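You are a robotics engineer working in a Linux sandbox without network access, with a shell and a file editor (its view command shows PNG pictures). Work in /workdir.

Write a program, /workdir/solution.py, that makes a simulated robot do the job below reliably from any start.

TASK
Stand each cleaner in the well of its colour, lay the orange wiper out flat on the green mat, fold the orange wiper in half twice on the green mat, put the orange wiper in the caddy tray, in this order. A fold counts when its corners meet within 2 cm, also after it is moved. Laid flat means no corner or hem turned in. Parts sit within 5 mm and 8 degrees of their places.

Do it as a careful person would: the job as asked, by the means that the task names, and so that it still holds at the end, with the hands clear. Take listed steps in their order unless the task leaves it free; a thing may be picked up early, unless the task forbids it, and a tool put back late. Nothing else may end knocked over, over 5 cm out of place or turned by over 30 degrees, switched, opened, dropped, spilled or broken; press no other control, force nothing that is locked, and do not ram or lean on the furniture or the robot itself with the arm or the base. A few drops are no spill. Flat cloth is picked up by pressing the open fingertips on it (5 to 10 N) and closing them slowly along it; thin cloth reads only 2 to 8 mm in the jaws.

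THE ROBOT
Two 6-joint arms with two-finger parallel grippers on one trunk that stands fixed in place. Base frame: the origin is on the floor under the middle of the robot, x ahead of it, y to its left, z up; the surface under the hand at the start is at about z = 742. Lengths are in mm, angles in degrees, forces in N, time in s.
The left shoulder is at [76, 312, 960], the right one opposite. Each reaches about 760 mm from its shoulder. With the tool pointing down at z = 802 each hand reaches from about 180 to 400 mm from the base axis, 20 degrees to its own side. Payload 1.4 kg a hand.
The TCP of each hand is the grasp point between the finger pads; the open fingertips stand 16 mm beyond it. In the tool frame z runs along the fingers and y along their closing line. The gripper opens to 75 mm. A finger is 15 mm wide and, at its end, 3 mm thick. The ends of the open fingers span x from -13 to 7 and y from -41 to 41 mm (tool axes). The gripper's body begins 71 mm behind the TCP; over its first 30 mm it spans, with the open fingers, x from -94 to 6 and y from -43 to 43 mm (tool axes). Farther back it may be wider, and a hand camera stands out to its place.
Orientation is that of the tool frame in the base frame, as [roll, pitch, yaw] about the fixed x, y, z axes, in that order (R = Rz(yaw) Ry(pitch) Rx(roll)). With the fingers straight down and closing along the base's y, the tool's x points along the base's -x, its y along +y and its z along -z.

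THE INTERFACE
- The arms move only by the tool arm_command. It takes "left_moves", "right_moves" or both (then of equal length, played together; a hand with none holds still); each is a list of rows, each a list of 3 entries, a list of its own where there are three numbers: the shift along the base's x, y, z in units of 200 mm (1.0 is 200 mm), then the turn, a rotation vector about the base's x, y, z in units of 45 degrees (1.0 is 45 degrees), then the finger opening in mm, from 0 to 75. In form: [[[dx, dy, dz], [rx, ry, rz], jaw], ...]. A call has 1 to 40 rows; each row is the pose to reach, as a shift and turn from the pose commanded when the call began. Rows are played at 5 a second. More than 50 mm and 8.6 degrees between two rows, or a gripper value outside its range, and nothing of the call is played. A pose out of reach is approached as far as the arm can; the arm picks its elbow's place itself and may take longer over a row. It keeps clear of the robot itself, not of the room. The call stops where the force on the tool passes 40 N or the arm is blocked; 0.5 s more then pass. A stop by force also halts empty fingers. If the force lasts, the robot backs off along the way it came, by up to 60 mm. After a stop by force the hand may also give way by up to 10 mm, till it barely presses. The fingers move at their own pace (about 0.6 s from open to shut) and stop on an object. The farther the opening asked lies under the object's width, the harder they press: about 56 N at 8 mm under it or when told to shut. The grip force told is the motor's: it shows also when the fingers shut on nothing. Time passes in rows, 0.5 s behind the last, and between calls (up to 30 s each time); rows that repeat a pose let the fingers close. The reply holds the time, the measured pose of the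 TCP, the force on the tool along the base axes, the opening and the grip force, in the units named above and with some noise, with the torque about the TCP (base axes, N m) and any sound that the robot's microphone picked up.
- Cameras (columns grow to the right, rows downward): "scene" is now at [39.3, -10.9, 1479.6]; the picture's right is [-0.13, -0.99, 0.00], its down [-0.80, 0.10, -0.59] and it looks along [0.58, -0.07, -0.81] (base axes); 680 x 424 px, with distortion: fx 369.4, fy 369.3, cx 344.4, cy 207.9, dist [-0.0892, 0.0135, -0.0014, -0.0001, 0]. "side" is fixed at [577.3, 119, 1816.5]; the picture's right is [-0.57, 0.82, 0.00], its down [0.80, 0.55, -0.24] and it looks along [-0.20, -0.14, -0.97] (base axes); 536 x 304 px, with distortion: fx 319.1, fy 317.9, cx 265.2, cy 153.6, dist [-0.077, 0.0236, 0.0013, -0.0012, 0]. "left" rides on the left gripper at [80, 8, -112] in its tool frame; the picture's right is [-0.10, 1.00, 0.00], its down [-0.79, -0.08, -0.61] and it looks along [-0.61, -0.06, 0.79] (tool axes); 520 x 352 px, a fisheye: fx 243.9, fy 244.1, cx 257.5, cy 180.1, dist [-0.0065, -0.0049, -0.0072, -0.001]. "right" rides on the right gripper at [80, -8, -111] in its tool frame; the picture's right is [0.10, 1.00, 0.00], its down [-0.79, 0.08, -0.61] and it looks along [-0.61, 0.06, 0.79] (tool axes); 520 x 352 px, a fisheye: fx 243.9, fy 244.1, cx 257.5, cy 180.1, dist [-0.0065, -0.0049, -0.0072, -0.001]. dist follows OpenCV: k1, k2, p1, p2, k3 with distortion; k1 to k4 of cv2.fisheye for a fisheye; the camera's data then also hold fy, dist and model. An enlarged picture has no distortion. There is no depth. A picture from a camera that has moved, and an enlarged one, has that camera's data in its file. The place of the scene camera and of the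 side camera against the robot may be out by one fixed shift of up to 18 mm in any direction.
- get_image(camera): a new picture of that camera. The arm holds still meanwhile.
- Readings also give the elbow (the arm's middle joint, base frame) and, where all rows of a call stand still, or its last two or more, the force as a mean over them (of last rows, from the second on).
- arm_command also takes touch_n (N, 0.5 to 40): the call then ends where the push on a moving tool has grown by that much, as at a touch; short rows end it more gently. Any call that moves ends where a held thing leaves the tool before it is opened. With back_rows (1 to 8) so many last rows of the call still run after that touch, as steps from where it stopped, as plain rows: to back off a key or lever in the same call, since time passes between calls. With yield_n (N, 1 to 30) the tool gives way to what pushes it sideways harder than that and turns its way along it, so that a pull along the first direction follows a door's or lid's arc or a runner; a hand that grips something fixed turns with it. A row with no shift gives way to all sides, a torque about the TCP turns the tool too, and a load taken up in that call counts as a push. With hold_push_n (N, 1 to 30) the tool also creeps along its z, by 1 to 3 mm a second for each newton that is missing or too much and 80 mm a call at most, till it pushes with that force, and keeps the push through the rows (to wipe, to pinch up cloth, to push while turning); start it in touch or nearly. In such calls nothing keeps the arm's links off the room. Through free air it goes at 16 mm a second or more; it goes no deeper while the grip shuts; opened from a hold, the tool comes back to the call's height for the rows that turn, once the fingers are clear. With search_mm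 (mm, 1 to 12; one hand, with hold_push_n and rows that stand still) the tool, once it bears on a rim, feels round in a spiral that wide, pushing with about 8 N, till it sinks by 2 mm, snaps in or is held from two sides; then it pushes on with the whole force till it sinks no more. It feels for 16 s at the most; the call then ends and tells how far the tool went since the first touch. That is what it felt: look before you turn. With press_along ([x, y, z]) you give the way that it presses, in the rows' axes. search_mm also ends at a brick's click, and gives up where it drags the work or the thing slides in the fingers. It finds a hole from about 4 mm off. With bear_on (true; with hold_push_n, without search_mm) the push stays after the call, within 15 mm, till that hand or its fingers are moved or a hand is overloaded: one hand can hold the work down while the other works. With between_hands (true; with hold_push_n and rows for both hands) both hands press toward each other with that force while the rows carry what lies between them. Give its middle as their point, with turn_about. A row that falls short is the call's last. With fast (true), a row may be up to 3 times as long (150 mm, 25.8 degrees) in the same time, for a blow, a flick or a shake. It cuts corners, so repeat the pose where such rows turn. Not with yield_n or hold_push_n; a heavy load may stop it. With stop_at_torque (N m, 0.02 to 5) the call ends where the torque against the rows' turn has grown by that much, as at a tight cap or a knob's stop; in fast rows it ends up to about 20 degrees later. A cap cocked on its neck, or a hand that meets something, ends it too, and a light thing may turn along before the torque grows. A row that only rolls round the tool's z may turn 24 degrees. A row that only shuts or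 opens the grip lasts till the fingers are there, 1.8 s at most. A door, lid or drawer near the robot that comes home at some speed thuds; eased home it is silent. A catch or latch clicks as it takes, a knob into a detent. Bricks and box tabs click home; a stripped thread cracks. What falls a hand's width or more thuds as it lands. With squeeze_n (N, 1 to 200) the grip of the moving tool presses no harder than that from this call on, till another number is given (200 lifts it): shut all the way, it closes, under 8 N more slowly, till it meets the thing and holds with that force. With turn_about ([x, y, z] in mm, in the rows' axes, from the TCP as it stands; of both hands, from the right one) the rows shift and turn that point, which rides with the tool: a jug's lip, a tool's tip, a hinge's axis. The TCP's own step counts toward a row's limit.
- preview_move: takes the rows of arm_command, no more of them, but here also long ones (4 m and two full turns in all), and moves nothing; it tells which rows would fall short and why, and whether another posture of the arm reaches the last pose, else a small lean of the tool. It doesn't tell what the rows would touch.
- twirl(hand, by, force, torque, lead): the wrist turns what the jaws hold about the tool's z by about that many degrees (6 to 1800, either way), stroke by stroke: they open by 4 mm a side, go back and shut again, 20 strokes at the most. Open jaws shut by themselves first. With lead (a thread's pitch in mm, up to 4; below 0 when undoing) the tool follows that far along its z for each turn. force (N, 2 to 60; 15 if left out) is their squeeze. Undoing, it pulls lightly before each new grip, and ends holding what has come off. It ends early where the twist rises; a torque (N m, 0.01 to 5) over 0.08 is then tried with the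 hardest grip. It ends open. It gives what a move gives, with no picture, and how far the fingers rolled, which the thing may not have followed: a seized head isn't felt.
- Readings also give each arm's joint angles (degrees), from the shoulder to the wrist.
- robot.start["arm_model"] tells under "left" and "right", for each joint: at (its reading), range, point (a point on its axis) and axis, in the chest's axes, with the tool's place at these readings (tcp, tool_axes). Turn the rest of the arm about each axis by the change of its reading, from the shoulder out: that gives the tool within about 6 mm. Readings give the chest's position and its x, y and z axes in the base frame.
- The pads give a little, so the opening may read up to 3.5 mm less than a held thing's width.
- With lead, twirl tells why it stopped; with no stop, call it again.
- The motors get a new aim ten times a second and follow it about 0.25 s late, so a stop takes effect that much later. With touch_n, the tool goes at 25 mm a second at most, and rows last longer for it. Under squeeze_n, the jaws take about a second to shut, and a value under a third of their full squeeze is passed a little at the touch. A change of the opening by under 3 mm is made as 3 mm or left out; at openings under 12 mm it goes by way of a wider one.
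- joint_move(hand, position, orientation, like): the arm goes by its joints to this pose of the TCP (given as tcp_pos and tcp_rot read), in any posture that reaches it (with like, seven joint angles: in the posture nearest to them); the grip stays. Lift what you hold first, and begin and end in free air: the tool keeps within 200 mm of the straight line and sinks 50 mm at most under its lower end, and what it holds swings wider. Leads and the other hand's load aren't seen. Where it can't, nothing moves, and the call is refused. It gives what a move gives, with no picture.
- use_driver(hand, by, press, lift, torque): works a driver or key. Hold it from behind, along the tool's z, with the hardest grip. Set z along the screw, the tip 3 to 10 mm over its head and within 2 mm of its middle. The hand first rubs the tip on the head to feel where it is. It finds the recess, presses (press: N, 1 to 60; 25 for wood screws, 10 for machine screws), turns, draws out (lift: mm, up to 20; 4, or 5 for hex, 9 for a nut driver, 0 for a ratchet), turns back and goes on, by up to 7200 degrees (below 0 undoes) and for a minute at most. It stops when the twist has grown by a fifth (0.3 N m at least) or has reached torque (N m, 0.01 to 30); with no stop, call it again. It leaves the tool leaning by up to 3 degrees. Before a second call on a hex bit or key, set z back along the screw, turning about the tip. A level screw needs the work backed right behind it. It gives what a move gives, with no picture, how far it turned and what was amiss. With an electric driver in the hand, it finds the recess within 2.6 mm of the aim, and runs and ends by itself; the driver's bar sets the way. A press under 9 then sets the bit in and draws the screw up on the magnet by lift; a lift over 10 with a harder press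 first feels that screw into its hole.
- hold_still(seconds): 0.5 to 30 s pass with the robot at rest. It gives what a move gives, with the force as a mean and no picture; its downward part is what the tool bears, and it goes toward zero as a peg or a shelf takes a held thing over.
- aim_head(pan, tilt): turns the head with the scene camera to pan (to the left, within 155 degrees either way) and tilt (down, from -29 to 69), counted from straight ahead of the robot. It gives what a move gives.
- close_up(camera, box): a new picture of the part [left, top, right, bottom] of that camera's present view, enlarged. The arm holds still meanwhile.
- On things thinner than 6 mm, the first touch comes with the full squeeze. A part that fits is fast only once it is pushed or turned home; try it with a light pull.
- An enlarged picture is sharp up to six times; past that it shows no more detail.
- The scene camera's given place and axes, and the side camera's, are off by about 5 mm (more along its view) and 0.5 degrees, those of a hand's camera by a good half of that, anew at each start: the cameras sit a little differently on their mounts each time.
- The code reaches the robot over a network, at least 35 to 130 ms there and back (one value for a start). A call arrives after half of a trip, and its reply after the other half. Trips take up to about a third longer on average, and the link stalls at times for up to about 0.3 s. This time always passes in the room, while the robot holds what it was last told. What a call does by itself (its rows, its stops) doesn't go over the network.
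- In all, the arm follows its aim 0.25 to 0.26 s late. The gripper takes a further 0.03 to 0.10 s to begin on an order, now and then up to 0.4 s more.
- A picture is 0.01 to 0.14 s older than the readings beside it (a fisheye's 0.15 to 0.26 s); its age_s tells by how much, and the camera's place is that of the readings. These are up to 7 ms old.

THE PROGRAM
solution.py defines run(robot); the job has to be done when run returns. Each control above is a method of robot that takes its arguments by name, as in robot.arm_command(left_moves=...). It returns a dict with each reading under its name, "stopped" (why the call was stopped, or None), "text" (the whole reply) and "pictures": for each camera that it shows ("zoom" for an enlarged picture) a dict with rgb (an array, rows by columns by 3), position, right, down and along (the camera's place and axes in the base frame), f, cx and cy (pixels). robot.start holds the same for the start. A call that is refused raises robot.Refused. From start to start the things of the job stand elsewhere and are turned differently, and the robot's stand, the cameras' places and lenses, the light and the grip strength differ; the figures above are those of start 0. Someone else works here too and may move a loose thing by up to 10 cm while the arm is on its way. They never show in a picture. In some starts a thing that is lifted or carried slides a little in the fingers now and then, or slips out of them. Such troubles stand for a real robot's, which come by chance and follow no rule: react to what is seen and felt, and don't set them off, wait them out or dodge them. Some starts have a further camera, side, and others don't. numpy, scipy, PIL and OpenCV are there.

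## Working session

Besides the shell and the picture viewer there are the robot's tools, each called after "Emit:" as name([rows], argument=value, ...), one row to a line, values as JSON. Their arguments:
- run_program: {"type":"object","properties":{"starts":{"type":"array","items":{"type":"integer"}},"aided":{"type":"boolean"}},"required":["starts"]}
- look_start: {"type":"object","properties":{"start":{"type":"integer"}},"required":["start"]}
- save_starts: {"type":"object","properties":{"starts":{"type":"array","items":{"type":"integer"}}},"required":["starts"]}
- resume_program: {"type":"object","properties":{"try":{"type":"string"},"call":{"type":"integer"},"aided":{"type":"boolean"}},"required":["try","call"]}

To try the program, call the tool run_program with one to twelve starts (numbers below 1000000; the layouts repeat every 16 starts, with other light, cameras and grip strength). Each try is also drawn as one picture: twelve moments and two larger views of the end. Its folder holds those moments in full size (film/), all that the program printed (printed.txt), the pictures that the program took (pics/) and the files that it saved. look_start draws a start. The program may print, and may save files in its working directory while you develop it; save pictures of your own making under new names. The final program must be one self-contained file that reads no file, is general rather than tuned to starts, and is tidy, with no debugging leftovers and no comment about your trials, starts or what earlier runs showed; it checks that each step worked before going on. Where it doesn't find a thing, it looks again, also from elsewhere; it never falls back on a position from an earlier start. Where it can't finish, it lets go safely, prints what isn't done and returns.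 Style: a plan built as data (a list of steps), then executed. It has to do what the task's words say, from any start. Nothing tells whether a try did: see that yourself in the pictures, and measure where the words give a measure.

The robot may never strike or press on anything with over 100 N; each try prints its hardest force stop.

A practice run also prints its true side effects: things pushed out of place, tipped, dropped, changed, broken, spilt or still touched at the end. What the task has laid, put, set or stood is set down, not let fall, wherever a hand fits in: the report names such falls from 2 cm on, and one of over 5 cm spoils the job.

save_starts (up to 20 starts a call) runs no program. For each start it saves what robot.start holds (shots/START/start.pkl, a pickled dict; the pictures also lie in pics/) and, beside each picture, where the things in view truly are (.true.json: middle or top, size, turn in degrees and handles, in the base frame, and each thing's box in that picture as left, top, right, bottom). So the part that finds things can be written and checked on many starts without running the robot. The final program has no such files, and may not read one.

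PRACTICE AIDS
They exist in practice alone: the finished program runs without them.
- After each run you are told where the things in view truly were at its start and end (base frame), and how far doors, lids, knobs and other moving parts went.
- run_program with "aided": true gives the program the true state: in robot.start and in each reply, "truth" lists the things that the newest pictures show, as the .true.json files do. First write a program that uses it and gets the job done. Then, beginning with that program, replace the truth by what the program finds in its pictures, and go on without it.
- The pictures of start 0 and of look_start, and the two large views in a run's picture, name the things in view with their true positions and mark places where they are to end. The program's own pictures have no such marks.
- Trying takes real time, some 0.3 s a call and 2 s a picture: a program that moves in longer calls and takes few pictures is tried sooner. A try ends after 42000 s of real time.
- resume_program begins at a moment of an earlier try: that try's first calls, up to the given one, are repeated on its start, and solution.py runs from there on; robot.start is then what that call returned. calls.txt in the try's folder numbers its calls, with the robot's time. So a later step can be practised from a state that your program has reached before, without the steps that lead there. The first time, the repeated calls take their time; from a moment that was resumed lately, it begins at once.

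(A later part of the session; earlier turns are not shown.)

```bash
cd /workdir/dev; python mid.py 098 | cut -c1-220; grep -v "^\[.*stop:" ../runs/098_start167/dev.log | sed -n '/FLAT/,$p' | head -60 | cut -c1-250
```

```text
160 l: cmd 147/138 tip 148/137 in  8 h0,15 daz+2 ln0 [-110, 134]         r: cmd 145/145 tip 146/144 in 10 h0,4 daz+2 ln-0 [-126, 136]        
161 l: cmd 143/142 tip 144/142 in  7 h0,12 daz+6 ln10 [-126, 135]        r: cmd 146/141 tip 146/142 in 10 h1,1 daz-1 ln-0 [-132, 135]        
163 l: cmd 146/148 tip 145/149 in  6 h0,10 daz-0 ln-11 [-131, 136]       r: cmd 146/141 tip 146/141 in  7 h0,9 daz-2 ln-0 [-130, 133]        
164 l: cmd 149/138 tip 149/139 in  3 h11,8 daz-2 ln-10 [-136, 129]       r: cmd 141/151 tip 142/151 in  9 h4,7 daz-3 ln5 [-127, 130]         
164 l: cmd 147/143 tip 147/143 in  7 h0,0 daz+1 ln-5 [-132, 135]         r: cmd 147/148 tip 146/149 in  8 h0,0 daz-0 ln-0 [-129, 132]        
165 l: cmd 146/146 tip 148/144 in  7 h0,5 daz-2 ln-0 [-123, 132]         r: cmd 147/142 tip 148/141 in  7 h12,1 daz-1 ln-1 [-132, 131]       
166 l: cmd 145/148 tip 143/149 in  8 h0,12 daz+3 ln-0 [-133, 138]        r: cmd 144/131 tip 143/132 in  3 h0,23 daz-0 ln-0 [-130, 136]       
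167 l: cmd 147/147 tip 147/147 in  6 h0,4 daz-0 ln-0 [-132, 138]         r: cmd 149/148 tip 150/147 in  6 h0,0 daz-0 ln-0 [-142, 118]        
168 l: cmd 144/144 tip 144/144 in  8 h14,13 daz+0 ln-0 [-137, 137]       r: cmd 142/136 tip 142/136 in  5 h3,16 daz-2 ln-0 [-128, 134]       
169 l: cmd 143/127 tip 143/127 in  5 h0,22 daz+3 ln-0 [-124, 134]        r: cmd 145/149 tip 145/149 in  6 h1,6 daz-1 ln-0 [-130, 133]        
170 l: cmd 147/144 tip 148/143 in 10 h1,9 daz+0 ln-5 [-134, 142]         r: cmd 141/149 tip 141/149 in  6 h8,0 daz-1 ln-1 [-131, 132]        
171 l: cmd 144/142 tip 144/142 in  7 h10,12 daz-2 ln-0 [-130, 136]       r: cmd 145/147 tip 146/146 in  8 h0,1 daz-1 ln-0 [-132, 132]        
[118 t242] FLAT
[119 t242] == look 0.972 C [[526, 41, 747], [233, 17, 743], [252, -267, 743], [548, -244, 743]] d [294, 284, 296, 285, 412, 409] top 752.0 open 0.98
[123 t253] down [ 399.7 -248.8  744. ] right tip [ 400.7 -249.7  745.1] az 94.0 lean -0.5 roll 0.1 F [0.9, 1.0, 8.4] w 49.0 0.2
[123 t253] down [379.6  21.9 744. ] left tip [379.8  23.  743.4] az -85.8 lean -0.4 roll -0.1 F [0.2, -1.8, 11.3] w 48.6 0.1
[124 t257] shut right tip [ 407.2 -249.9  744.3] az 94.5 lean -0.9 roll -1.2 F [-1.4, 1.2, 7.4] w 2.0 50.9
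[124 t257] shut left tip [380.3  25.1 743.9] az -85.8 lean -0.8 roll 0.1 F [-0.5, -1.4, 9.8] w 2.0 51.6
[125 t258] NIP [2.0, 2.0]
[126 t258] overhang left [-132.5  137.8] 5.3
[127 t258] overhang right [-142.2  118. ] -24.2
[136 t271] down [ 390.  -249.6  744. ] right tip [ 390.7 -250.4  745.4] az 94.6 lean -0.7 roll 0.2 F [-2.5, 0.3, 9.5] w 48.6 0.1
[137 t274] shut right tip [ 397.2 -250.9  744.2] az 94.7 lean -1.0 roll -1.4 F [-2.3, 0.0, 12.8] w 2.0 51.0
[138 t276] NIP [2.0]
[139 t276] overhang right [-133.6  118.6] -15.0
[146 t292] == half 0.527 C [[270, -32, 743], [274, -23, 745], [255, -317, 743], [304, -309, 743]] d [10, 294, 49, 279, 285, 287] top 775.0 open 0.51
[148 t292] half? [174.2 296.8 134.7 294.3] [4.  3.2 0.8 9.1]
[153 t300] == look 0.516 C [[270, -32, 743], [274, -23, 745], [255, -317, 743], [304, -309, 743]] d [10, 294, 49, 279, 285, 287] top 758.0 open 0.52
[153 t300] half? [160.6 288.4 147.3 304.1] [10.7  2.   1.3  9.6]
[154 t300] == look 0.516 C [[270, -32, 743], [274, -23, 745], [255, -317, 743], [304, -309, 743]] d [10, 294, 49, 279, 285, 287] top 758.0 open 0.52
[154 t300] sides [160.6 288.5 147.3 304. ] cuts [10.6  1.9  1.2  9.5] flaw 142.1
[155 t300] == look 0.516 C [[270, -32, 743], [274, -23, 745], [255, -317, 743], [304, -309, 743]] d [10, 294, 49, 279, 285, 287] top 758.0 open 0.52
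[155 t300] sides [160.8 288.5 147.2 304.1] cuts [10.8  1.9  1.2  9.5] flaw 142.1
[155 t300] top only True
[155 t300] PAIR 179.7
[160 t312] down [303.  -48.5 744. ] left tip [303.4 -47.8 743.9] az -96.8 lean -0.0 roll 0.0 F [1.0, -2.3, 12.1] w 52.0 0.1
[160 t312] down [ 288.6 -293.3  744. ] right tip [ 288.2 -293.1  749. ] az 90.2 lean 4.8 roll 0.3 F [-1.1, 1.0, 10.4] w 52.0 0.0
[161 t314] shut left tip [316.9 -46.3 744.2] az -96.1 lean -1.0 roll -2.5 F [-5.0, 2.8, 8.3] w 2.4 50.9
[161 t314] shut right tip [ 306.9 -294.9  745. ] az 89.9 lean 4.7 roll 1.9 F [-1.8, 1.6, 11.7] w 2.0 51.4
[162 t316] NIP [2.4, 2.0]
[166 t322] near C [[214, 27, 795], [206, 24, 1000], [204, -258, 970], [233, -244, 802]] d [205, 283, 171, 271, 334, 334] top 1031.0 open 0.12
[166 t322]    dirs [array([22., -4.]), array([10.,  6.])] [-87, 88] [[205.0, 2.0, 1016.0], [207.0, -237.0, 1018.0]]
[168 t327] low C [[296, 32, 743], [482, 26, 753], [450, -248, 745], [319, -245, 743]] d [186, 275, 131, 277, 319, 316] top 774.0 open 0.71
[168 t327]    dirs [array([9., 2.]), array([-5.,  5.])] [-86, 85] [[500.0, 4.0, 759.0], [498.0, -235.0, 757.0]]
[172 t337]   text: left hand out of reach, approached as far as the arm can: row 3 (row 3: the arm would meet the other arm; short by 7.0 mm and 5.0 degrees)
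[172 t337] TROUBLE a move ended early: the left hand fell short
[172 t337] trouble left tip [534.7   0.5 755.7] az -88.2 lean -6.8 roll 25.3 F [-5.3, 5.7, 0.5] w 24.5 0.0
[172 t337] trouble right tip [ 516.8 -236.4  752.9] az 84.8 lean 5.0 roll 0.3 F [4.4, 0.9, 0.2] w 1.7 51.4
[174 t338]   text: right hand out of reach, approached as far as the arm can: row 1 (row 1: the arm would meet the other arm; short by 6.0 mm and 0.0 degrees)
[176 t340]   text: right hand out of reach, approached as far as the arm can: row 1 (row 1: the arm would meet the other arm; short by 20.0 mm and 0.0 degrees)
[176 t340] TROUBLE a move ended early: the right hand fell short
[176 t340] trouble left tip [536.9   0.7 756.9] az -88.7 lean -7.0 roll 25.6 F [-3.5, 3.2, 0.8] w 40.5 0.0
[176 t340] trouble right tip [ 518.2 -236.6  756.6] az 84.7 lean 5.1 roll 0.2 F [3.5, 1.4, -1.0] w 39.8 0.1
[178 t340] == trouble 0.727 C [[295, 32, 743], [512, 26, 758], [463, -248, 745], [319, -245, 743]] d [217, 278, 144, 278, 326, 333] top 764.0 open 0.77
[178 t340] sides [222.9 285.5 219.4 296.7] cuts [13.7  9.   3.2  8.6] flaw 78.8
[179 t340] == look 0.727 C [[295, 32, 743], [512, 25, 758], [463, -248, 745], [319, -245, 743]] d [217, 277, 144, 278, 326, 332] top 764.0 open 0.77
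[179 t340] sides [223.8 285.4 218.5 296.9] cuts [13.8  9.5  2.6  8.7] flaw 78.8
[179 t340] top only False
[179 t340] PAIR 377.8
[180 t342]   text: right hand out of reach, approached as far as the arm can: row 1 (row 1: the arm would meet the other arm; short by 22.0 mm and 0.0 degrees)
[180 t342] TROUBLE a move ended early: the right hand fell short
[180 t342] trouble left tip [536.9   0.7 756.9] az -88.7 lean -7.0 roll 25.6 F [-3.6, 3.9, 1.0] w 40.5 0.1
[180 t342] trouble right tip [ 517.8 -236.6  756.3] az 85.0 lean 5.0 roll 0.2 F [0.5, -0.6, -0.4] w 51.7 0.1
[183 t344]   text: right hand out of reach, approached as far as the arm can: row 1 (row 1: the arm would meet the other arm; short by 20.0 mm and 0.0 degrees)
[183 t344] TROUBLE a move ended early: the right hand fell short
[183 t344] trouble left tip [536.9   0.7 756.9] az -88.7 lean -7.0 roll 25.6 F [-3.3, 3.0, 2.5] w 40.5 0.0
[183 t344] trouble right tip [ 517.8 -236.6  756.3] az 85.0 lean 5.0 roll 0.2 F [-0.2, -0.9, -1.0] w 51.7 0.1
[185 t344] == trouble 0.724 C [[295, 32, 743], [512, 26, 758], [463, -248, 745], [319, -245, 743]] d [217, 278, 144, 278, 326, 333] top 764.0 open 0.77
[185 t344] sides [222.7 285.4 219.2 296.5] cuts [13.7 12.7  3.   8.5] flaw 79.8
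[186 t344] == look 0.724 C [[295, 32, 743], [512, 26, 758], [463, -248, 745], [319, -245, 743]] d [217, 278, 144, 278, 326, 333] top 764.0 open 0.77
[186 t344] sides [222.5 285.2 219.6 296.9] cuts [13.8 12.6  3.1  8.5] flaw 79.8
[186 t344] top only False
```

```bash
cd /workdir; cat src/20_rig.py | sed -n '60,194p'; sed -n 1,125p src/40_bench.py
```

```text
        return np.stack([sample(image[..., k], pixels) for k in range(image.shape[2])], axis=-1)
    return ndimage.map_coordinates(image, [pixels[..., 1], pixels[..., 0]], np.float32, order=1, mode="nearest")


class Rig:
    """The robot, with the corrections found for its arms and its scene camera."""

    def __init__(self, robot):
        self.robot = robot
        self.state = dict(robot.start)
        self.arms = {hand: Arm(hand) for hand in HANDS}
        self.jaw = {hand: min(75.0, self.width(hand)) for hand in HANDS}
        self.scene_error = Pose(np.zeros(3), np.eye(3))
        self.lenses = dict(robot.start["pictures"])
        self.mounts = {hand: self.mount(hand, Picture(self.lenses[hand])) for hand in HANDS}

    def call(self, control, **arguments):
        try:
            reply = getattr(self.robot, control)(**arguments)
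        except self.robot.Refused as refusal:
            raise Trouble(f"{control} was refused: {refusal}") from None
        self.state.update(reply)
        return reply

    def reading(self, hand):
        return Pose(vec(self.state[hand + "_tcp_pos"]),
                    Rotation.from_euler("xyz", self.state[hand + "_tcp_rot"], degrees=True).as_matrix())

    def pose(self, hand):
        return self.arms[hand].true(self.reading(hand))

    def tip(self, hand):
        return tip_of(self.pose(hand))

    def width(self, hand):
        return self.state[hand + "_width"]

    def mount(self, hand, picture):
        read = self.reading(hand)
        return Pose((picture.pos - read.pos) @ read.rot, read.rot.T @ picture.rot)

    def placed(self, camera, data):
        picture = Picture(data)
        if camera == "scene":
            picture.pos, picture.rot = picture.pos + self.scene_error.pos, self.scene_error.rot @ picture.rot
        else:
            picture.pos, picture.rot = self.arms[camera].camera(self.reading(camera), self.mount(camera, picture))
        return picture

    def look(self, camera):
        self.lenses[camera] = self.call("get_image", camera=camera)["pictures"][camera]
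        return self.placed(camera, self.lenses[camera])

    def view(self, camera):
        """The geometry of a camera's whole view as it is now, without a new picture."""
        picture = self.placed(camera, self.lenses[camera])
        if camera != "scene":
            picture.pos, picture.rot = self.arms[camera].camera(self.reading(camera), self.mounts[camera])
        return picture

    def look_at(self, camera, points):
        """An enlarged picture that takes in these points."""
        view = self.view(camera)
        pixels = np.clip(view.pixels(points).reshape(-1, 2), 0, view.size)
        middle = (pixels.min(axis=0) + pixels.max(axis=0)) / 2
        half = np.minimum(np.maximum(np.ptp(pixels, axis=0) / 2 + 2, view.size / 12), view.size / 2)
        middle = np.clip(middle, half, view.size - half)
        box = [int(edge) for edge in vec(middle - half, middle + half)]
        return self.placed(camera, self.call("close_up", camera=camera, box=box)["pictures"]["zoom"])

    def wait(self, seconds):
        self.call("hold_still", seconds=seconds)

    def play(self, tracks, jaws=None, **options):
        """Play one reading a row for each hand in tracks; tell why the motion stopped, if it did."""
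        count = len(next(iter(tracks.values())))
        openings = {hand: np.broadcast_to((jaws or {}).get(hand, self.jaw[hand]), count) for hand in tracks}
        origins, done = {hand: self.reading(hand) for hand in tracks}, 0
        while done < count:
            rows = {hand: np.array([[(pose.pos - origins[hand].pos) / 200, turn_between(origins[hand].rot, pose.rot) / 45]
                                    for pose in track[done:done + 40]]) for hand, track in tracks.items()}
            # A call holds 40 rows at most, and its turn is kept well under half a circle.
            take = min(np.argmax(np.append(length(part[:, 1]) > 2.2, True)) for part in rows.values())
            stopped = self.call("arm_command", **options, **{
                hand + "_moves": [row.tolist() + [float(jaw)] for row, jaw in zip(part[:take], openings[hand][done:])]
                for hand, part in rows.items()})["stopped"]
            done += take
            origins = {hand: track[done - 1] for hand, track in tracks.items()}
            self.jaw.update({hand: float(openings[hand][done - 1]) for hand in tracks})
            if stopped:
                return stopped
            for hand, goal in origins.items():
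                if "hold_push_n" not in options and length(self.reading(hand).pos - goal.pos) > 38:
                    return f"the {hand} hand fell short"
        return None

    def try_move(self, routes, step=44.0, jaws=None, **options):
        """Lead the hands through their waypoints together, at up to step mm a row; tell why they stopped early."""
        routes = {hand: [self.reading(hand)] + [self.arms[hand].told(pose) for pose in
                                                (route if isinstance(route, list) else [route])]
                  for hand, route in routes.items()}
        legs = np.max([[max(length(b.pos - a.pos) / step, length(turn_between(a.rot, b.rot)) / 7.4, 1e-3)
                        for a, b in zip(route, route[1:])] for route in routes.values()], axis=0)
        ends = np.cumsum(vec(0, legs))
        pace = np.ones(int(np.ceil(ends[-1])) + (1 if ends[-1] > 2 else 0))
        pace[[0, -1]] = 0.5 if ends[-1] > 2 else 1.0
        marks = np.interp(np.cumsum(pace) / pace.sum() * ends[-1], ends, np.arange(len(ends)))
        leg = np.minimum(marks.astype(int), len(legs) - 1)
        tracks = {hand: [between(route[k], route[k + 1], mark - k) for k, mark in zip(leg, marks)]
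                  for hand, route in routes.items()}
        return self.play(tracks, jaws, **options)

    def move(self, routes, step=44.0, jaws=None, **options):
        stopped = self.try_move(routes, step, jaws, **options)
        if stopped:
            raise Trouble(f"a move ended early: {stopped}")

    def nudge(self, hand, pose):
        """Make a short move and let the hand come to rest."""
        start, goal = self.reading(hand), self.arms[hand].told(pose)
        count = 1 + int(max(length(goal.pos - start.pos) / 8, length(turn_between(start.rot, goal.rot)) / 4))
        stopped = self.play({hand: [between(start, goal, (k + 1) / count) for k in range(count)] + [goal]})
        if stopped:
            raise Trouble(f"a move ended early: {stopped}")

    def settle(self, poses, within=1.5):
        """Correct the hands till they rest at these poses."""
        for _ in range(4):
            if max(length(tip_of(pose) - self.tip(hand)) for hand, pose in poses.items()) < within:
                return
            self.move(poses, step=15)

    def stand(self, jaws, **options):
        """Play rows that stand still; jaws holds each hand's openings, one a row."""
        return self.play({hand: [self.reading(hand)] * len(row) for hand, row in jaws.items()}, jaws, **options)


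# ---------------------------------------------------------------- the bench

class Bench:
    """What is known about the things on the table, and safe ways among them."""

    TILTS = [at_height(tilt * toward(way), 0) for tilt in (0, 5, 10, 15, 21, 28, 35, 42, 50, 58, 66, 75, 85)
             for way in np.arange(0, 360, 20 if tilt else 360)]
    SWIVELS = np.outer((-70, -50, -35, -20, -10, 0, 10, 20, 35, 50, 70), UP)
    BENDS = (turn(TILTS)[:, None] @ turn(SWIVELS)).reshape(-1, 3, 3)
    BEND_TURNS = turn_between(np.eye(3), BENDS)
    BEND_COST = np.hypot(length(TILTS)[:, None], 1.3 * length(SWIVELS)).ravel()

    # Other people's things, from the middle of the mat: how far ahead and to the left, half the size, and the top.
    NEIGHBOURS = {"test box": (315, 890, (150, 400), 850), "contactor": (315, 960, (170, 400), 925),
                  "test chart": (350, 890, (110, 400), 1400), "shirts": (14, -800, (135, 405), 825)}

    def __init__(self, rig):
        self.rig = rig
        self.mat, self.mat_yaw, self.tray = None, 0.0, None
        self.things, self.untrue = dict(ROBOT_BODY), list(HANDS)

    def on_mat(self, ahead, left):
        axis = toward(self.mat_yaw)
        return self.mat + np.multiply.outer(ahead, axis) + np.multiply.outer(left, leftward(axis))

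    def obstacles(self, but=()):
        return [thing for name, thing in self.things.items() if name not in but]

    def cheapest(self, hand, poses, cost, body, walls=(), gap=12.0, after=None):
        """Of an array of poses, the one of least cost and risk that leaves a gap from body to everything, or None.

        The gap has to be there also on the way from the pose before."""
        order, best = np.argsort(cost)[:np.isfinite(cost).sum()], (np.inf, None)
        for part in np.split(order, np.arange(8, len(order), 48)):
            if not len(part) or cost[part[0]] >= best[0]:
                break
            some = Pose(poses.pos[part], poses.rot[part])
            way = [some] if after is None else [between(after, some, share) for share in (0.3, 0.55, 0.8, 1)]
            arm = self.rig.arms[hand]
            clear = np.min([arm.clearance(pose, body, self.obstacles()) for pose in way], axis=0)
            least = np.min([clear, clearance(some, body[body[:, 2] < -35], [TABLE])]
                           + [arm.clearance(some, body, [wall]) for wall in walls], axis=0)
            total = np.where(least > gap, cost[part] + 1.5 * np.maximum(26 - clear, 0), np.inf)
            if total.min() < best[0]:
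                best = total.min(), Pose(*(field[np.argmin(total)] for field in some))
        return best[1]

    def aloft(self, hand, tip, rot, room=9.0, walls=(), opening=20, after=None, stiffness=(0, 0, 0)):
        """A pose with the fingertips at a point, turned from rot, and from the pose before, as little as can be.

        stiffness adds to the cost of turning about each of the tool's axes."""
        poses = tip_pose(tip, self.BENDS @ rot)
        cost = (self.BEND_COST + 15 * np.maximum(room - self.rig.arms[hand].room(poses), 0)
                + abs(self.BEND_TURNS @ rot) @ stiffness)
        if after is not None:
            cost = cost + 0.7 * length(turn_between(after.rot, poses.rot))
        cost[cost > cost.min() + 120] = np.inf
        choice = functools.partial(self.cheapest, hand, poses, cost, gripper_points(opening))
        pose = choice(walls, 12, after) or choice(walls, 4, after) or choice((), 4, after) or choice((), 8)
        if pose is None:
            raise Trouble(f"the {hand} hand has no room at {np.round(tip)}")
        return pose

    def risk(self, arm, poses, body, but):
        """How little room each of an array of poses leaves to the things on the table."""
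        return np.maximum(28 - arm.clearance(poses, body, self.obstacles(but)), 0) ** 2

    def way_up(self, hand, pose, height, body, but):
        """The pose at a height to which a straight way from this pose is the safest, and its risk."""
        arm, rise = self.rig.arms[hand], height - tip_of(pose)[2]
        if rise <= 0:
            return pose, 0.0
        shifts = at_height([back * toward(arm.bearing(pose.pos) + 180 + swerve) for swerve in (0, -45, 45)
                            for back in (0, 30, 60, 100, 140, 190, 240, -40, -80)], rise)
        ways = Pose(pose.pos + shifts[:, None] * np.linspace(0.125, 1, 8)[:, None], pose.rot)
        reached = arm.room(ways).min(axis=1) > min(arm.room(pose), 5) - 1
        if not reached.any():
            return self.aloft(hand, at_height(tip_of(pose), height), pose.rot, 4), 300.0
        risk = (self.risk(arm, Pose(ways.pos[reached], pose.rot), body, but).sum(axis=1)
                + 0.3 * length(shifts[reached, :2]))
        return shifted(pose, shifts[reached][np.argmin(risk)]), risk.min()

    def route(self, hand, goal, load=(), but=()):
        """Waypoints that lead up, across and down to the goal, clear of everything."""
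        arm, now = self.rig.arms[hand], self.rig.pose(hand)
        body = np.vstack([gripper_points(60), *load])
        best = np.inf, None
        for height in range(820, 1011, 20):
            (first, up), (last, down) = (self.way_up(hand, pose, height, body, but) for pose in (now, goal))
            for draw in (0, 35, 70, 115, 170):
                across = arm.swing_to(first, last, draw)
                way = stacked(across[:-1])
                lacks = np.maximum([30 - clearance(way, body, [TABLE]), 5 * (3 - arm.room(way))], 0) ** 2
                risk = 2 * (self.risk(arm, way, body, but).sum() + lacks.sum()) + up + down + height - 820 + draw / 2
                if risk < best[0]:
                    best = risk, [first] + across + [goal]
                if best[0] <= height - 800 + draw / 2:
                    break
            if best[0] <= height - 800:
                break
        return best[1]

    def travel(self, goals, jaws=None):
        """Bring the hands to their goals, one after the other."""
        rig = self.rig
        for hand, goal in goals.items():
            other, things = rig.pose(OTHER[hand]), self.things
            self.things = {**things, **dict(enumerate(rig.arms[OTHER[hand]].limbs(other))),
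                           "other hand": Cloud(placed(other, gripper_points(rig.jaw[OTHER[hand]])))}
            route, self.things = self.route(hand, goal), things
            rig.move({hand: route}, jaws=jaws)

    def park(self, *hands):
        """Raise the hands and draw them aside, out of the scene camera's way."""
        self.travel({hand: Pose(vec(300, 490 * SIDE[hand], 960), tool(0, 0)) for hand in hands})

    def stand_back(self):
        self.park(*HANDS)

    def find_mat(self):
        """Turn the head to the mat, find its place and level the scene camera on it."""
        rig = self.rig
        self.stand_back()
```

```bash
cd /workdir/dev; cat > regrip.py <<'E'
import sys,glob,re,numpy as np
for run in sys.argv[1:]:
  for f in sorted(glob.glob(f'/workdir/runs/{run}_*/dev.log')):
    nip=None; last=None; out=[]
    for l in open(f):
        m=re.search(r'NIP (\[.*\])',l)
        if m: nip=eval(m[1])
        m=re.search(r'shut right .* w (\S+)',l)
        if m: wr=float(m[1])
        m=re.search(r'REGRIP (\S+)',l)
        if m: rg=float(m[1])
        m=re.search(r'\[(\d+) t\d+\] == (lay|stroke) (\S+) C (.*) d .* open (\S+)',l)
        if m and float(m[5])>0.9:
            c=np.array(eval(m[4])); mid=c.mean(0); k=[np.argmax((c-mid)[:,:2]@d) for d in ([-1,-1],[1,-1],[1,1],[-1,1])]; c=c[k]
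            out=[f.split('start')[1].split('/')[0],m[1],m[2],m[5],f'w{wr} rg{rg}' if m[2]=='lay' else '', 'h',(c[:,2]-743).tolist(),'Lr',int(np.linalg.norm((c[1]-c[0])[:2]))]
        m=re.search(r'sides (.*)',l)
        if m and out: print(*out,m[1]); out=[]
        if 'FLAT' in l: print('    FLAT')
E
python regrip.py 098
```

```text
160 202 lay 0.95 w2.4 rg2.0 h [0, 23, 14, 0] Lr 284 [284.  292.3 301.1 287.8] cuts [11.9  7.1 13.1  5.9] flaw 15.1
160 227 stroke 0.96  h [0, 6, 14, 0] Lr 286 [286.8 288.9 298.2 287.4] cuts [4.  3.2 5.2 4.2] flaw 10.7
160 251 lay 0.94 w2.0 rg0.0 h [0, 6, 2, 0] Lr 280 [284.2 295.4 301.3 279. ] cuts [11.8  3.8  6.4  3.9] flaw 13.1
160 266 stroke 0.93  h [0, 6, 1, 0] Lr 283 [287.  288.9 290.6 277.3] cuts [14.4  1.9  5.1  2.4] flaw 20.5
160 307 lay 0.97 w8.8 rg1.8 h [0, 4, 15, 0] Lr 290 [291.8 288.7 296.  293.5] cuts [2.2 1.1 4.1 3.3] flaw 6.1
    FLAT
161 141 lay 0.98 w3.2 rg1.7 h [1, 1, 12, 0] Lr 292 [296.7 287.2 295.5 295. ] cuts [1.7 5.  3.5 4.1] flaw 7.0
161 155 stroke 0.98  h [1, 1, 12, 0] Lr 287 [293.5 285.  296.9 296.1] cuts [2.3 4.9 4.5 3.4] flaw 6.9
    FLAT
162 285 lay 0.98 w4.6 rg7.4 h [0, 0, 13, 0] Lr 287 [291.6 284.8 300.1 298.6] cuts [11.5  0.7  2.4  4.1] flaw 11.5
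162 295 stroke 0.97  h [0, 0, 13, 0] Lr 287 [290.8 285.4 300.3 296.9] cuts [12.   0.9  3.1  4. ] flaw 12.0
162 325 lay 0.98 w4.6 rg1.6 h [6, 2, 13, 0] Lr 288 [291.9 288.2 295.1 297.9] cuts [2.6 5.4 1.3 3.8] flaw 7.4
163 165 lay 0.98 w7.1 rg1.7 h [0, 9, 10, 0] Lr 287 [294.1 289.9 291.1 295.2] cuts [3.  1.  1.  2.9] flaw 3.2
    FLAT
164 98 lay 0.99 w7.9 rg0.7 h [4, 7, 8, 11] Lr 292 [297.  293.9 291.2 292.3] cuts [7.2 1.5 7.4 8.1] flaw 9.4
164 109 stroke 0.99  h [4, 7, 8, 11] Lr 292 [297.8 292.3 290.  292.7] cuts [7.7 1.6 6.9 7.9] flaw 8.9
    FLAT
164 281 lay 0.97 w1.8 rg0.0 h [3, 5, 9, 0] Lr 288 [278.2 293.7 301.5 295.9] cuts [3.5 1.6 7.5 3.6] flaw 9.5
164 289 stroke 0.97  h [3, 5, 9, 0] Lr 288 [277.9 292.3 301.2 296.4] cuts [3.6 1.7 8.  4.2] flaw 10.0
164 314 lay 0.99 w2.2 rg1.6 h [0, 0, 0, 0] Lr 295 [295.6 288.2 298.2 296.7] cuts [2.5 3.8 6.5 5.4] flaw 8.5
164 322 stroke 0.98  h [0, 0, 0, 0] Lr 295 [296.2 287.1 297.  297.2] cuts [2.5 4.6 7.  6.3] flaw 9.0
    FLAT
165 145 lay 0.98 w2.2 rg1.5 h [12, 1, 5, 0] Lr 291 [293.8 293.3 291.2 288.3] cuts [2.2 5.3 3.2 3.8] flaw 7.3
165 153 stroke 0.97  h [12, 1, 5, 0] Lr 289 [291.9 291.1 291.9 289.3] cuts [2.3 6.  3.3 3.9] flaw 8.1
    FLAT
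166 93 lay 0.98 w2.9 rg2.3 h [0, 15, 12, 0] Lr 254 [294.5 293.2 299.7 293.9] cuts [ 5.4 23.7  2.3  1.5] flaw 25.7
166 102 stroke 0.98  h [0, 23, 12, 0] Lr 275 [292.9 292.5 300.1 294.4] cuts [5.8 2.2 2.5 1.6] flaw 5.8
    FLAT
167 117 lay 0.98 w4.8 rg0.0 h [0, 0, 4, 0] Lr 296 [291.  291.  298.7 288.1] cuts [2.2 3.4 4.4 3.8] flaw 6.4
    FLAT
168 126 lay 0.98 w2.3 rg2.0 h [0, 18, 9, 18] Lr 283 [291.8 292.3 299.1 293. ] cuts [ 3.9  4.9  6.  18.3] flaw 18.3
168 134 stroke 0.98  h [0, 18, 5, 18] Lr 283 [292.3 291.  298.2 293.6] cuts [ 4.   4.9  5.  18.9] flaw 18.9
168 182 lay 0.96 w2.0 rg2.0 h [0, 13, 11, 21] Lr 276 [294.3 281.8 294.5 299.7] cuts [ 5.2  8.5  0.3 23.6] flaw 23.6
168 192 stroke 0.96  h [0, 17, 11, 21] Lr 281 [294.9 281.8 294.4 299.8] cuts [ 5.3  7.   0.5 23.6] flaw 23.6
168 214 lay 0.91 w2.7 rg0.0 h [7, 16, 0, 0] Lr 236 [256.2 283.4 288.7 302.6] cuts [4.4 2.3 2.8 5.1] flaw 24.0
168 237 lay 0.99 w2.3 rg2.3 h [3, 13, 13, 14] Lr 265 [298.8 290.  296.6 297.3] cuts [ 7.3 16.   1.5  9.8] flaw 18.0
168 245 stroke 0.99  h [3, 16, 13, 14] Lr 277 [298.8 290.  296.5 297.4] cuts [7.5 5.  1.5 9.5] flaw 9.5
    FLAT
169 107 lay 0.98 w2.4 rg1.6 h [0, 1, 10, 0] Lr 292 [298.7 290.  297.  296.8] cuts [ 5.3  3.9  1.8 22.3] flaw 22.3
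169 134 lay 0.99 w2.4 rg1.9 h [1, 6, 18, 0] Lr 294 [299.8 289.3 286.7 299. ] cuts [3.9 2.3 9.4 4.1] flaw 11.4
169 145 stroke 0.99  h [1, 6, 22, 0] Lr 294 [299.6 288.4 287.4 299.4] cuts [3.8 2.6 5.9 4.2] flaw 7.9
    FLAT
170 71 lay 0.91 w2.1 rg0.0 h [0, 6, 9, -1] Lr 288 [266.  290.7 263.1 292.3] cuts [5.3 1.2 0.5 1.9] flaw 28.1
170 97 lay 1.0 w2.3 rg1.7 h [8, 0, 9, 1] Lr 290 [297.2 289.7 292.6 297.1] cuts [8.3 3.7 1.  2.9] flaw 8.3
    FLAT
171 121 lay 0.96 w7.0 rg0.0 h [1, 1, 10, 10] Lr 268 [288.1 283.6 299.5 292.3] cuts [18.7  4.1  2.   5.3] flaw 18.7
171 147 lay 0.94 w3.2 rg2.4 h [0, 13, 0, 0] Lr 284 [293.2 266.  294.6 297.9] cuts [ 8.   2.8  2.5 24.3] flaw 24.3
171 174 lay 0.99 w2.4 rg1.9 h [0, 0, 18, 19] Lr 294 [298.6 295.6 294.9 289.8] cuts [5.2 5.7 5.6 9.8] flaw 9.8
171 191 stroke 0.98  h [0, 0, 8, 19] Lr 292 [299.8 291.4 293.  292. ] cuts [ 5.5  9.2  3.5 11.6] flaw 11.6
171 215 lay 0.98 w2.2 rg1.6 h [0, 8, 10, 0] Lr 294 [299.  289.7 297.3 296.4] cuts [ 3.9  4.5 20.2 15. ] flaw 22.2
171 230 stroke 1.0  h [0, 7, 0, 0] Lr 295 [299.2 290.3 294.7 296.8] cuts [ 3.7  4.  14.7  5.9] flaw 16.7
171 240 stroke 0.99  h [0, 7, 0, 0] Lr 295 [299.6 288.5 294.3 297.3] cuts [ 3.8  4.2 15.9  5.5] flaw 17.9
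171 264 lay 0.99 w2.4 rg1.6 h [0, 1, 12, 20] Lr 292 [297.2 289.3 297.2 294.8] cuts [ 5.   4.7  2.3 14.8] flaw 14.8
171 277 stroke 0.99  h [0, 1, 12, 10] Lr 292 [297.6 289.6 296.  293.9] cuts [5.3 4.7 2.3 7.6] flaw 7.6
    FLAT
```

```bash
cd /tmp/dry; cat k.py | cut -c1-220; grep -B8 -A3 "passed its limit" /workdir/runs/098_start160/dev.log | head -16 | cut -c1-220
```

```text
import sys,time; sys.path[:0]=['/workdir','/workdir/dev']
import solution as S, numpy as np, os
from fake import Fake
from solution import *
if os.path.exists('dev.log'): os.remove('dev.log')
for n in 'MARK SHOT DIST HAND PEEK ARCH FLAPS JAWS CURTAIN VIEW ZOOM'.split(): setattr(S,n,lambda *a,**k:0)
if os.environ.get('V'): S.JAWS=lambda w,tag:print('      ',tag,*[f"{h[0]} {w.rig.tip(h).round()} az {azimuth_of(w.rig.pose(h)):.0f} dir {np.degrees(np.arcsin(w.rig.pose(h).rot[:2,2])).round()}" for h in HANDS]); S.PEEK=l
S.Arm.lower=lambda *a:0; S.Folder.covers=lambda *a:False; S.Folder.tunnel=lambda w,h,c,i,f:c+[55,0]; S.Folder.overhang=lambda *a:0
_st=S.Wiper.stances
def st2(self,h):
    r=_st(self,h)
    if os.environ.get("V"): print("       stance",*[f"{k[0]} az {azimuth_of(s.pose)-h[k].azimuth:.0f} lean {np.degrees(np.arcsin(-s.pose.rot[2,0])):.0f}" for k,s in r.items()])
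    return r
S.Wiper.stances=st2
S.REGRIP=22; S.stagger=lambda *a:20; S._DEV['top']=0; S._DEV['truth']={'green mat':{'top':[0,0,0]}}
for st,mat in ((8,(360,-95)),(2,(410,-245)),(1,(360,-245)),(11,(360,-45)),(3,(360,-195)),(5,(410,-145))):
    r=Fake(st); rig=Rig(r); bench=Bench(rig); bench.mat=vec(mat); S._DEV['rig']=rig; furnish(bench)
    P={h:rig.pose(h) for h in HANDS}; J={h:75 for h in HANDS}; worst=[99,99,99,99,0]; where=['']*5
    def check(h,p,R,j):
        P[h]=rig.arms[h].true(Pose(p,R)); J[h]=j; room=rig.arms[h].room(P[h]); c=rig.arms[h].clearance(P[h],gripper_points(j),bench.obstacles())
        g=KDTree(placed(P[OTHER[h]],gripper_points(J[OTHER[h]]))).query(placed(P[h],gripper_points(j)))[0].min()
        l=rig.arms[h].clearance(P[h],gripper_points(j),rig.arms[OTHER[h]].limbs(P[OTHER[h]]))
        for k,v in enumerate([room,c,g,l,-np.degrees(np.arccos(-P[h].rot[2,2]))]):
            if v<worst[k]: worst[k]=v; where[k]=f'{h[0]}{tip_of(P[h]).astype(int)}' if v<(3,12,3,3,-50)[k] else ''
    r.check=check
    def arm_command(_f=r.arm_command,**k):
        if 'left_moves' in k and 'right_moves' in k:
            r.check=None; p0={h:rig.reading(h) for h in HANDS}; out=_f(**k); r.check=check
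            for rows in zip(k['left_moves'],k['right_moves']):
                for h,(d,t,j) in zip(HANDS,rows): P[h]=rig.arms[h].true(Pose(p0[h].pos+200*vec(d),turn(45*vec(t))@p0[h].rot)); J[h]=j
                for h,(d,t,j) in zip(HANDS,rows): check(h,p0[h].pos+200*vec(d),turn(45*vec(t))@p0[h].rot,j)
            return out
        return _f(**k)
    r.arm_command=arm_command
    def poly(pts):
        pts=np.array(pts,float); p=Picture(dict(rgb=np.zeros((900,900,3),np.uint8),position=[*pts.mean(0),1745],right=[0,-1,0],down=[-1,0,0],along=[0,0,-1],f=2000,cx=450,cy=450)); cv2.fillPoly(p.rgb,[np.int32(p.pixels(at
    def rect(c,yaw,a,b): return poly([c+i*a*toward(yaw)+j*b*toward(yaw+90) for i,j in ((-1,-1),(1,-1),(1,1),(-1,1))])
    sp=Spreader(bench); w=Folder(bench); y=mat[1]
    blunt=poly(sp.target()+np.array([(-146,-120),(-120,-146),(120,-146),(146,-120),(146,120),(120,146),(-120,146),(-146,120)])); slim=rect(sp.target(),0,146,110); flat=rect(sp.target(),0,146,146); half=rect(vec(351,np.cl
    bench.park(*HANDS); print(mat)
    for name,shape,f in (('drag',quarter,lambda:sp.drag(quarter)),('lay',flat,lambda:(setattr(sp,'last_held',[flat.middle+[-140,140],flat.middle+[-140,-140]]),sp.lay(sp.pair(flat)))),('lay2',flat,lambda:(setattr(sp,'last
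        if len(sys.argv)>1 and name not in sys.argv: continue
        S.Wiper.outline=lambda self:shape; worst[:]=[99,99,99,99,0]; t=time.time(); t0=r.s['t']
        try: f()
        except Trouble as e: print(e); bench.park(*HANDS)
        print('  ',name,round(r.s['t']-t0),f's cpu {time.time()-t:.0f} room/clear/gap/limb/tilt',np.round(worst).astype(int),*where)
[257 t575]  right tip [ 264.5 -231.2  785.4] az -49.1 lean -10.5 roll -1.5 F [0.6, -1.6, -2.0] w 73.5 0.1
[261 t585] stroke [486.8 -13.6 744. ] left tip [485.1 -12.9 745.6] az -43.3 lean 19.8 roll 1.4 F [-1.5, 1.5, 7.3] w 10.1 0.0
[264 t590] stroked C [[521, 22, 744], [517, -263, 749], [235, -237, 743], [236, 19, 743]] d [285, 283, 256, 285, 385, 398] top 758.0 open 0.93
[264 t590]  left tip [507.4   8.6 783.2] az -43.0 lean 19.8 roll 0.9 F [0.5, 0.5, -1.7] w 74.6 0.1
[266 t594] == stroke 0.922 C [[521, 22, 744], [517, -263, 749], [235, -237, 743], [236, 19, 743]] d [285, 283, 256, 285, 385, 398] top 758.0 open 0.93
[266 t594] sides [287.  288.9 290.6 277.3] cuts [14.4  1.9  5.1  2.4] flaw 20.5
[266 t594] top only False
[266 t594] PAIR 363.5
[271 t607]   stop: stopped in row 3 (right hand): the force on the tool passed its limit at 44 N (the readings are from after the stop); the commanded pose is now the me
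[271 t607] TROUBLE a hand has met something: stopped in row 3 (right hand): the force on the tool passed its limit at 44 N (the readings are from after the stop); the commanded pose is now the measured one
[271 t607] trouble left tip [248.4  -4.8 745.5] az -86.8 lean 5.1 roll 3.1 F [0.3, -0.7, 3.5] w 51.5 0.0
[271 t607] trouble right tip [ 247.  -222.3  744.3] az -85.3 lean -16.4 roll 3.0 F [-2.0, -6.6, 16.4] w 51.3 0.1
[276 t617] == trouble 0.921 C [[521, 22, 744], [517, -263, 749], [234, -241, 744], [236, 19, 743]] d [285, 283, 260, 285, 389, 398] top 759.0 open 0.93
```

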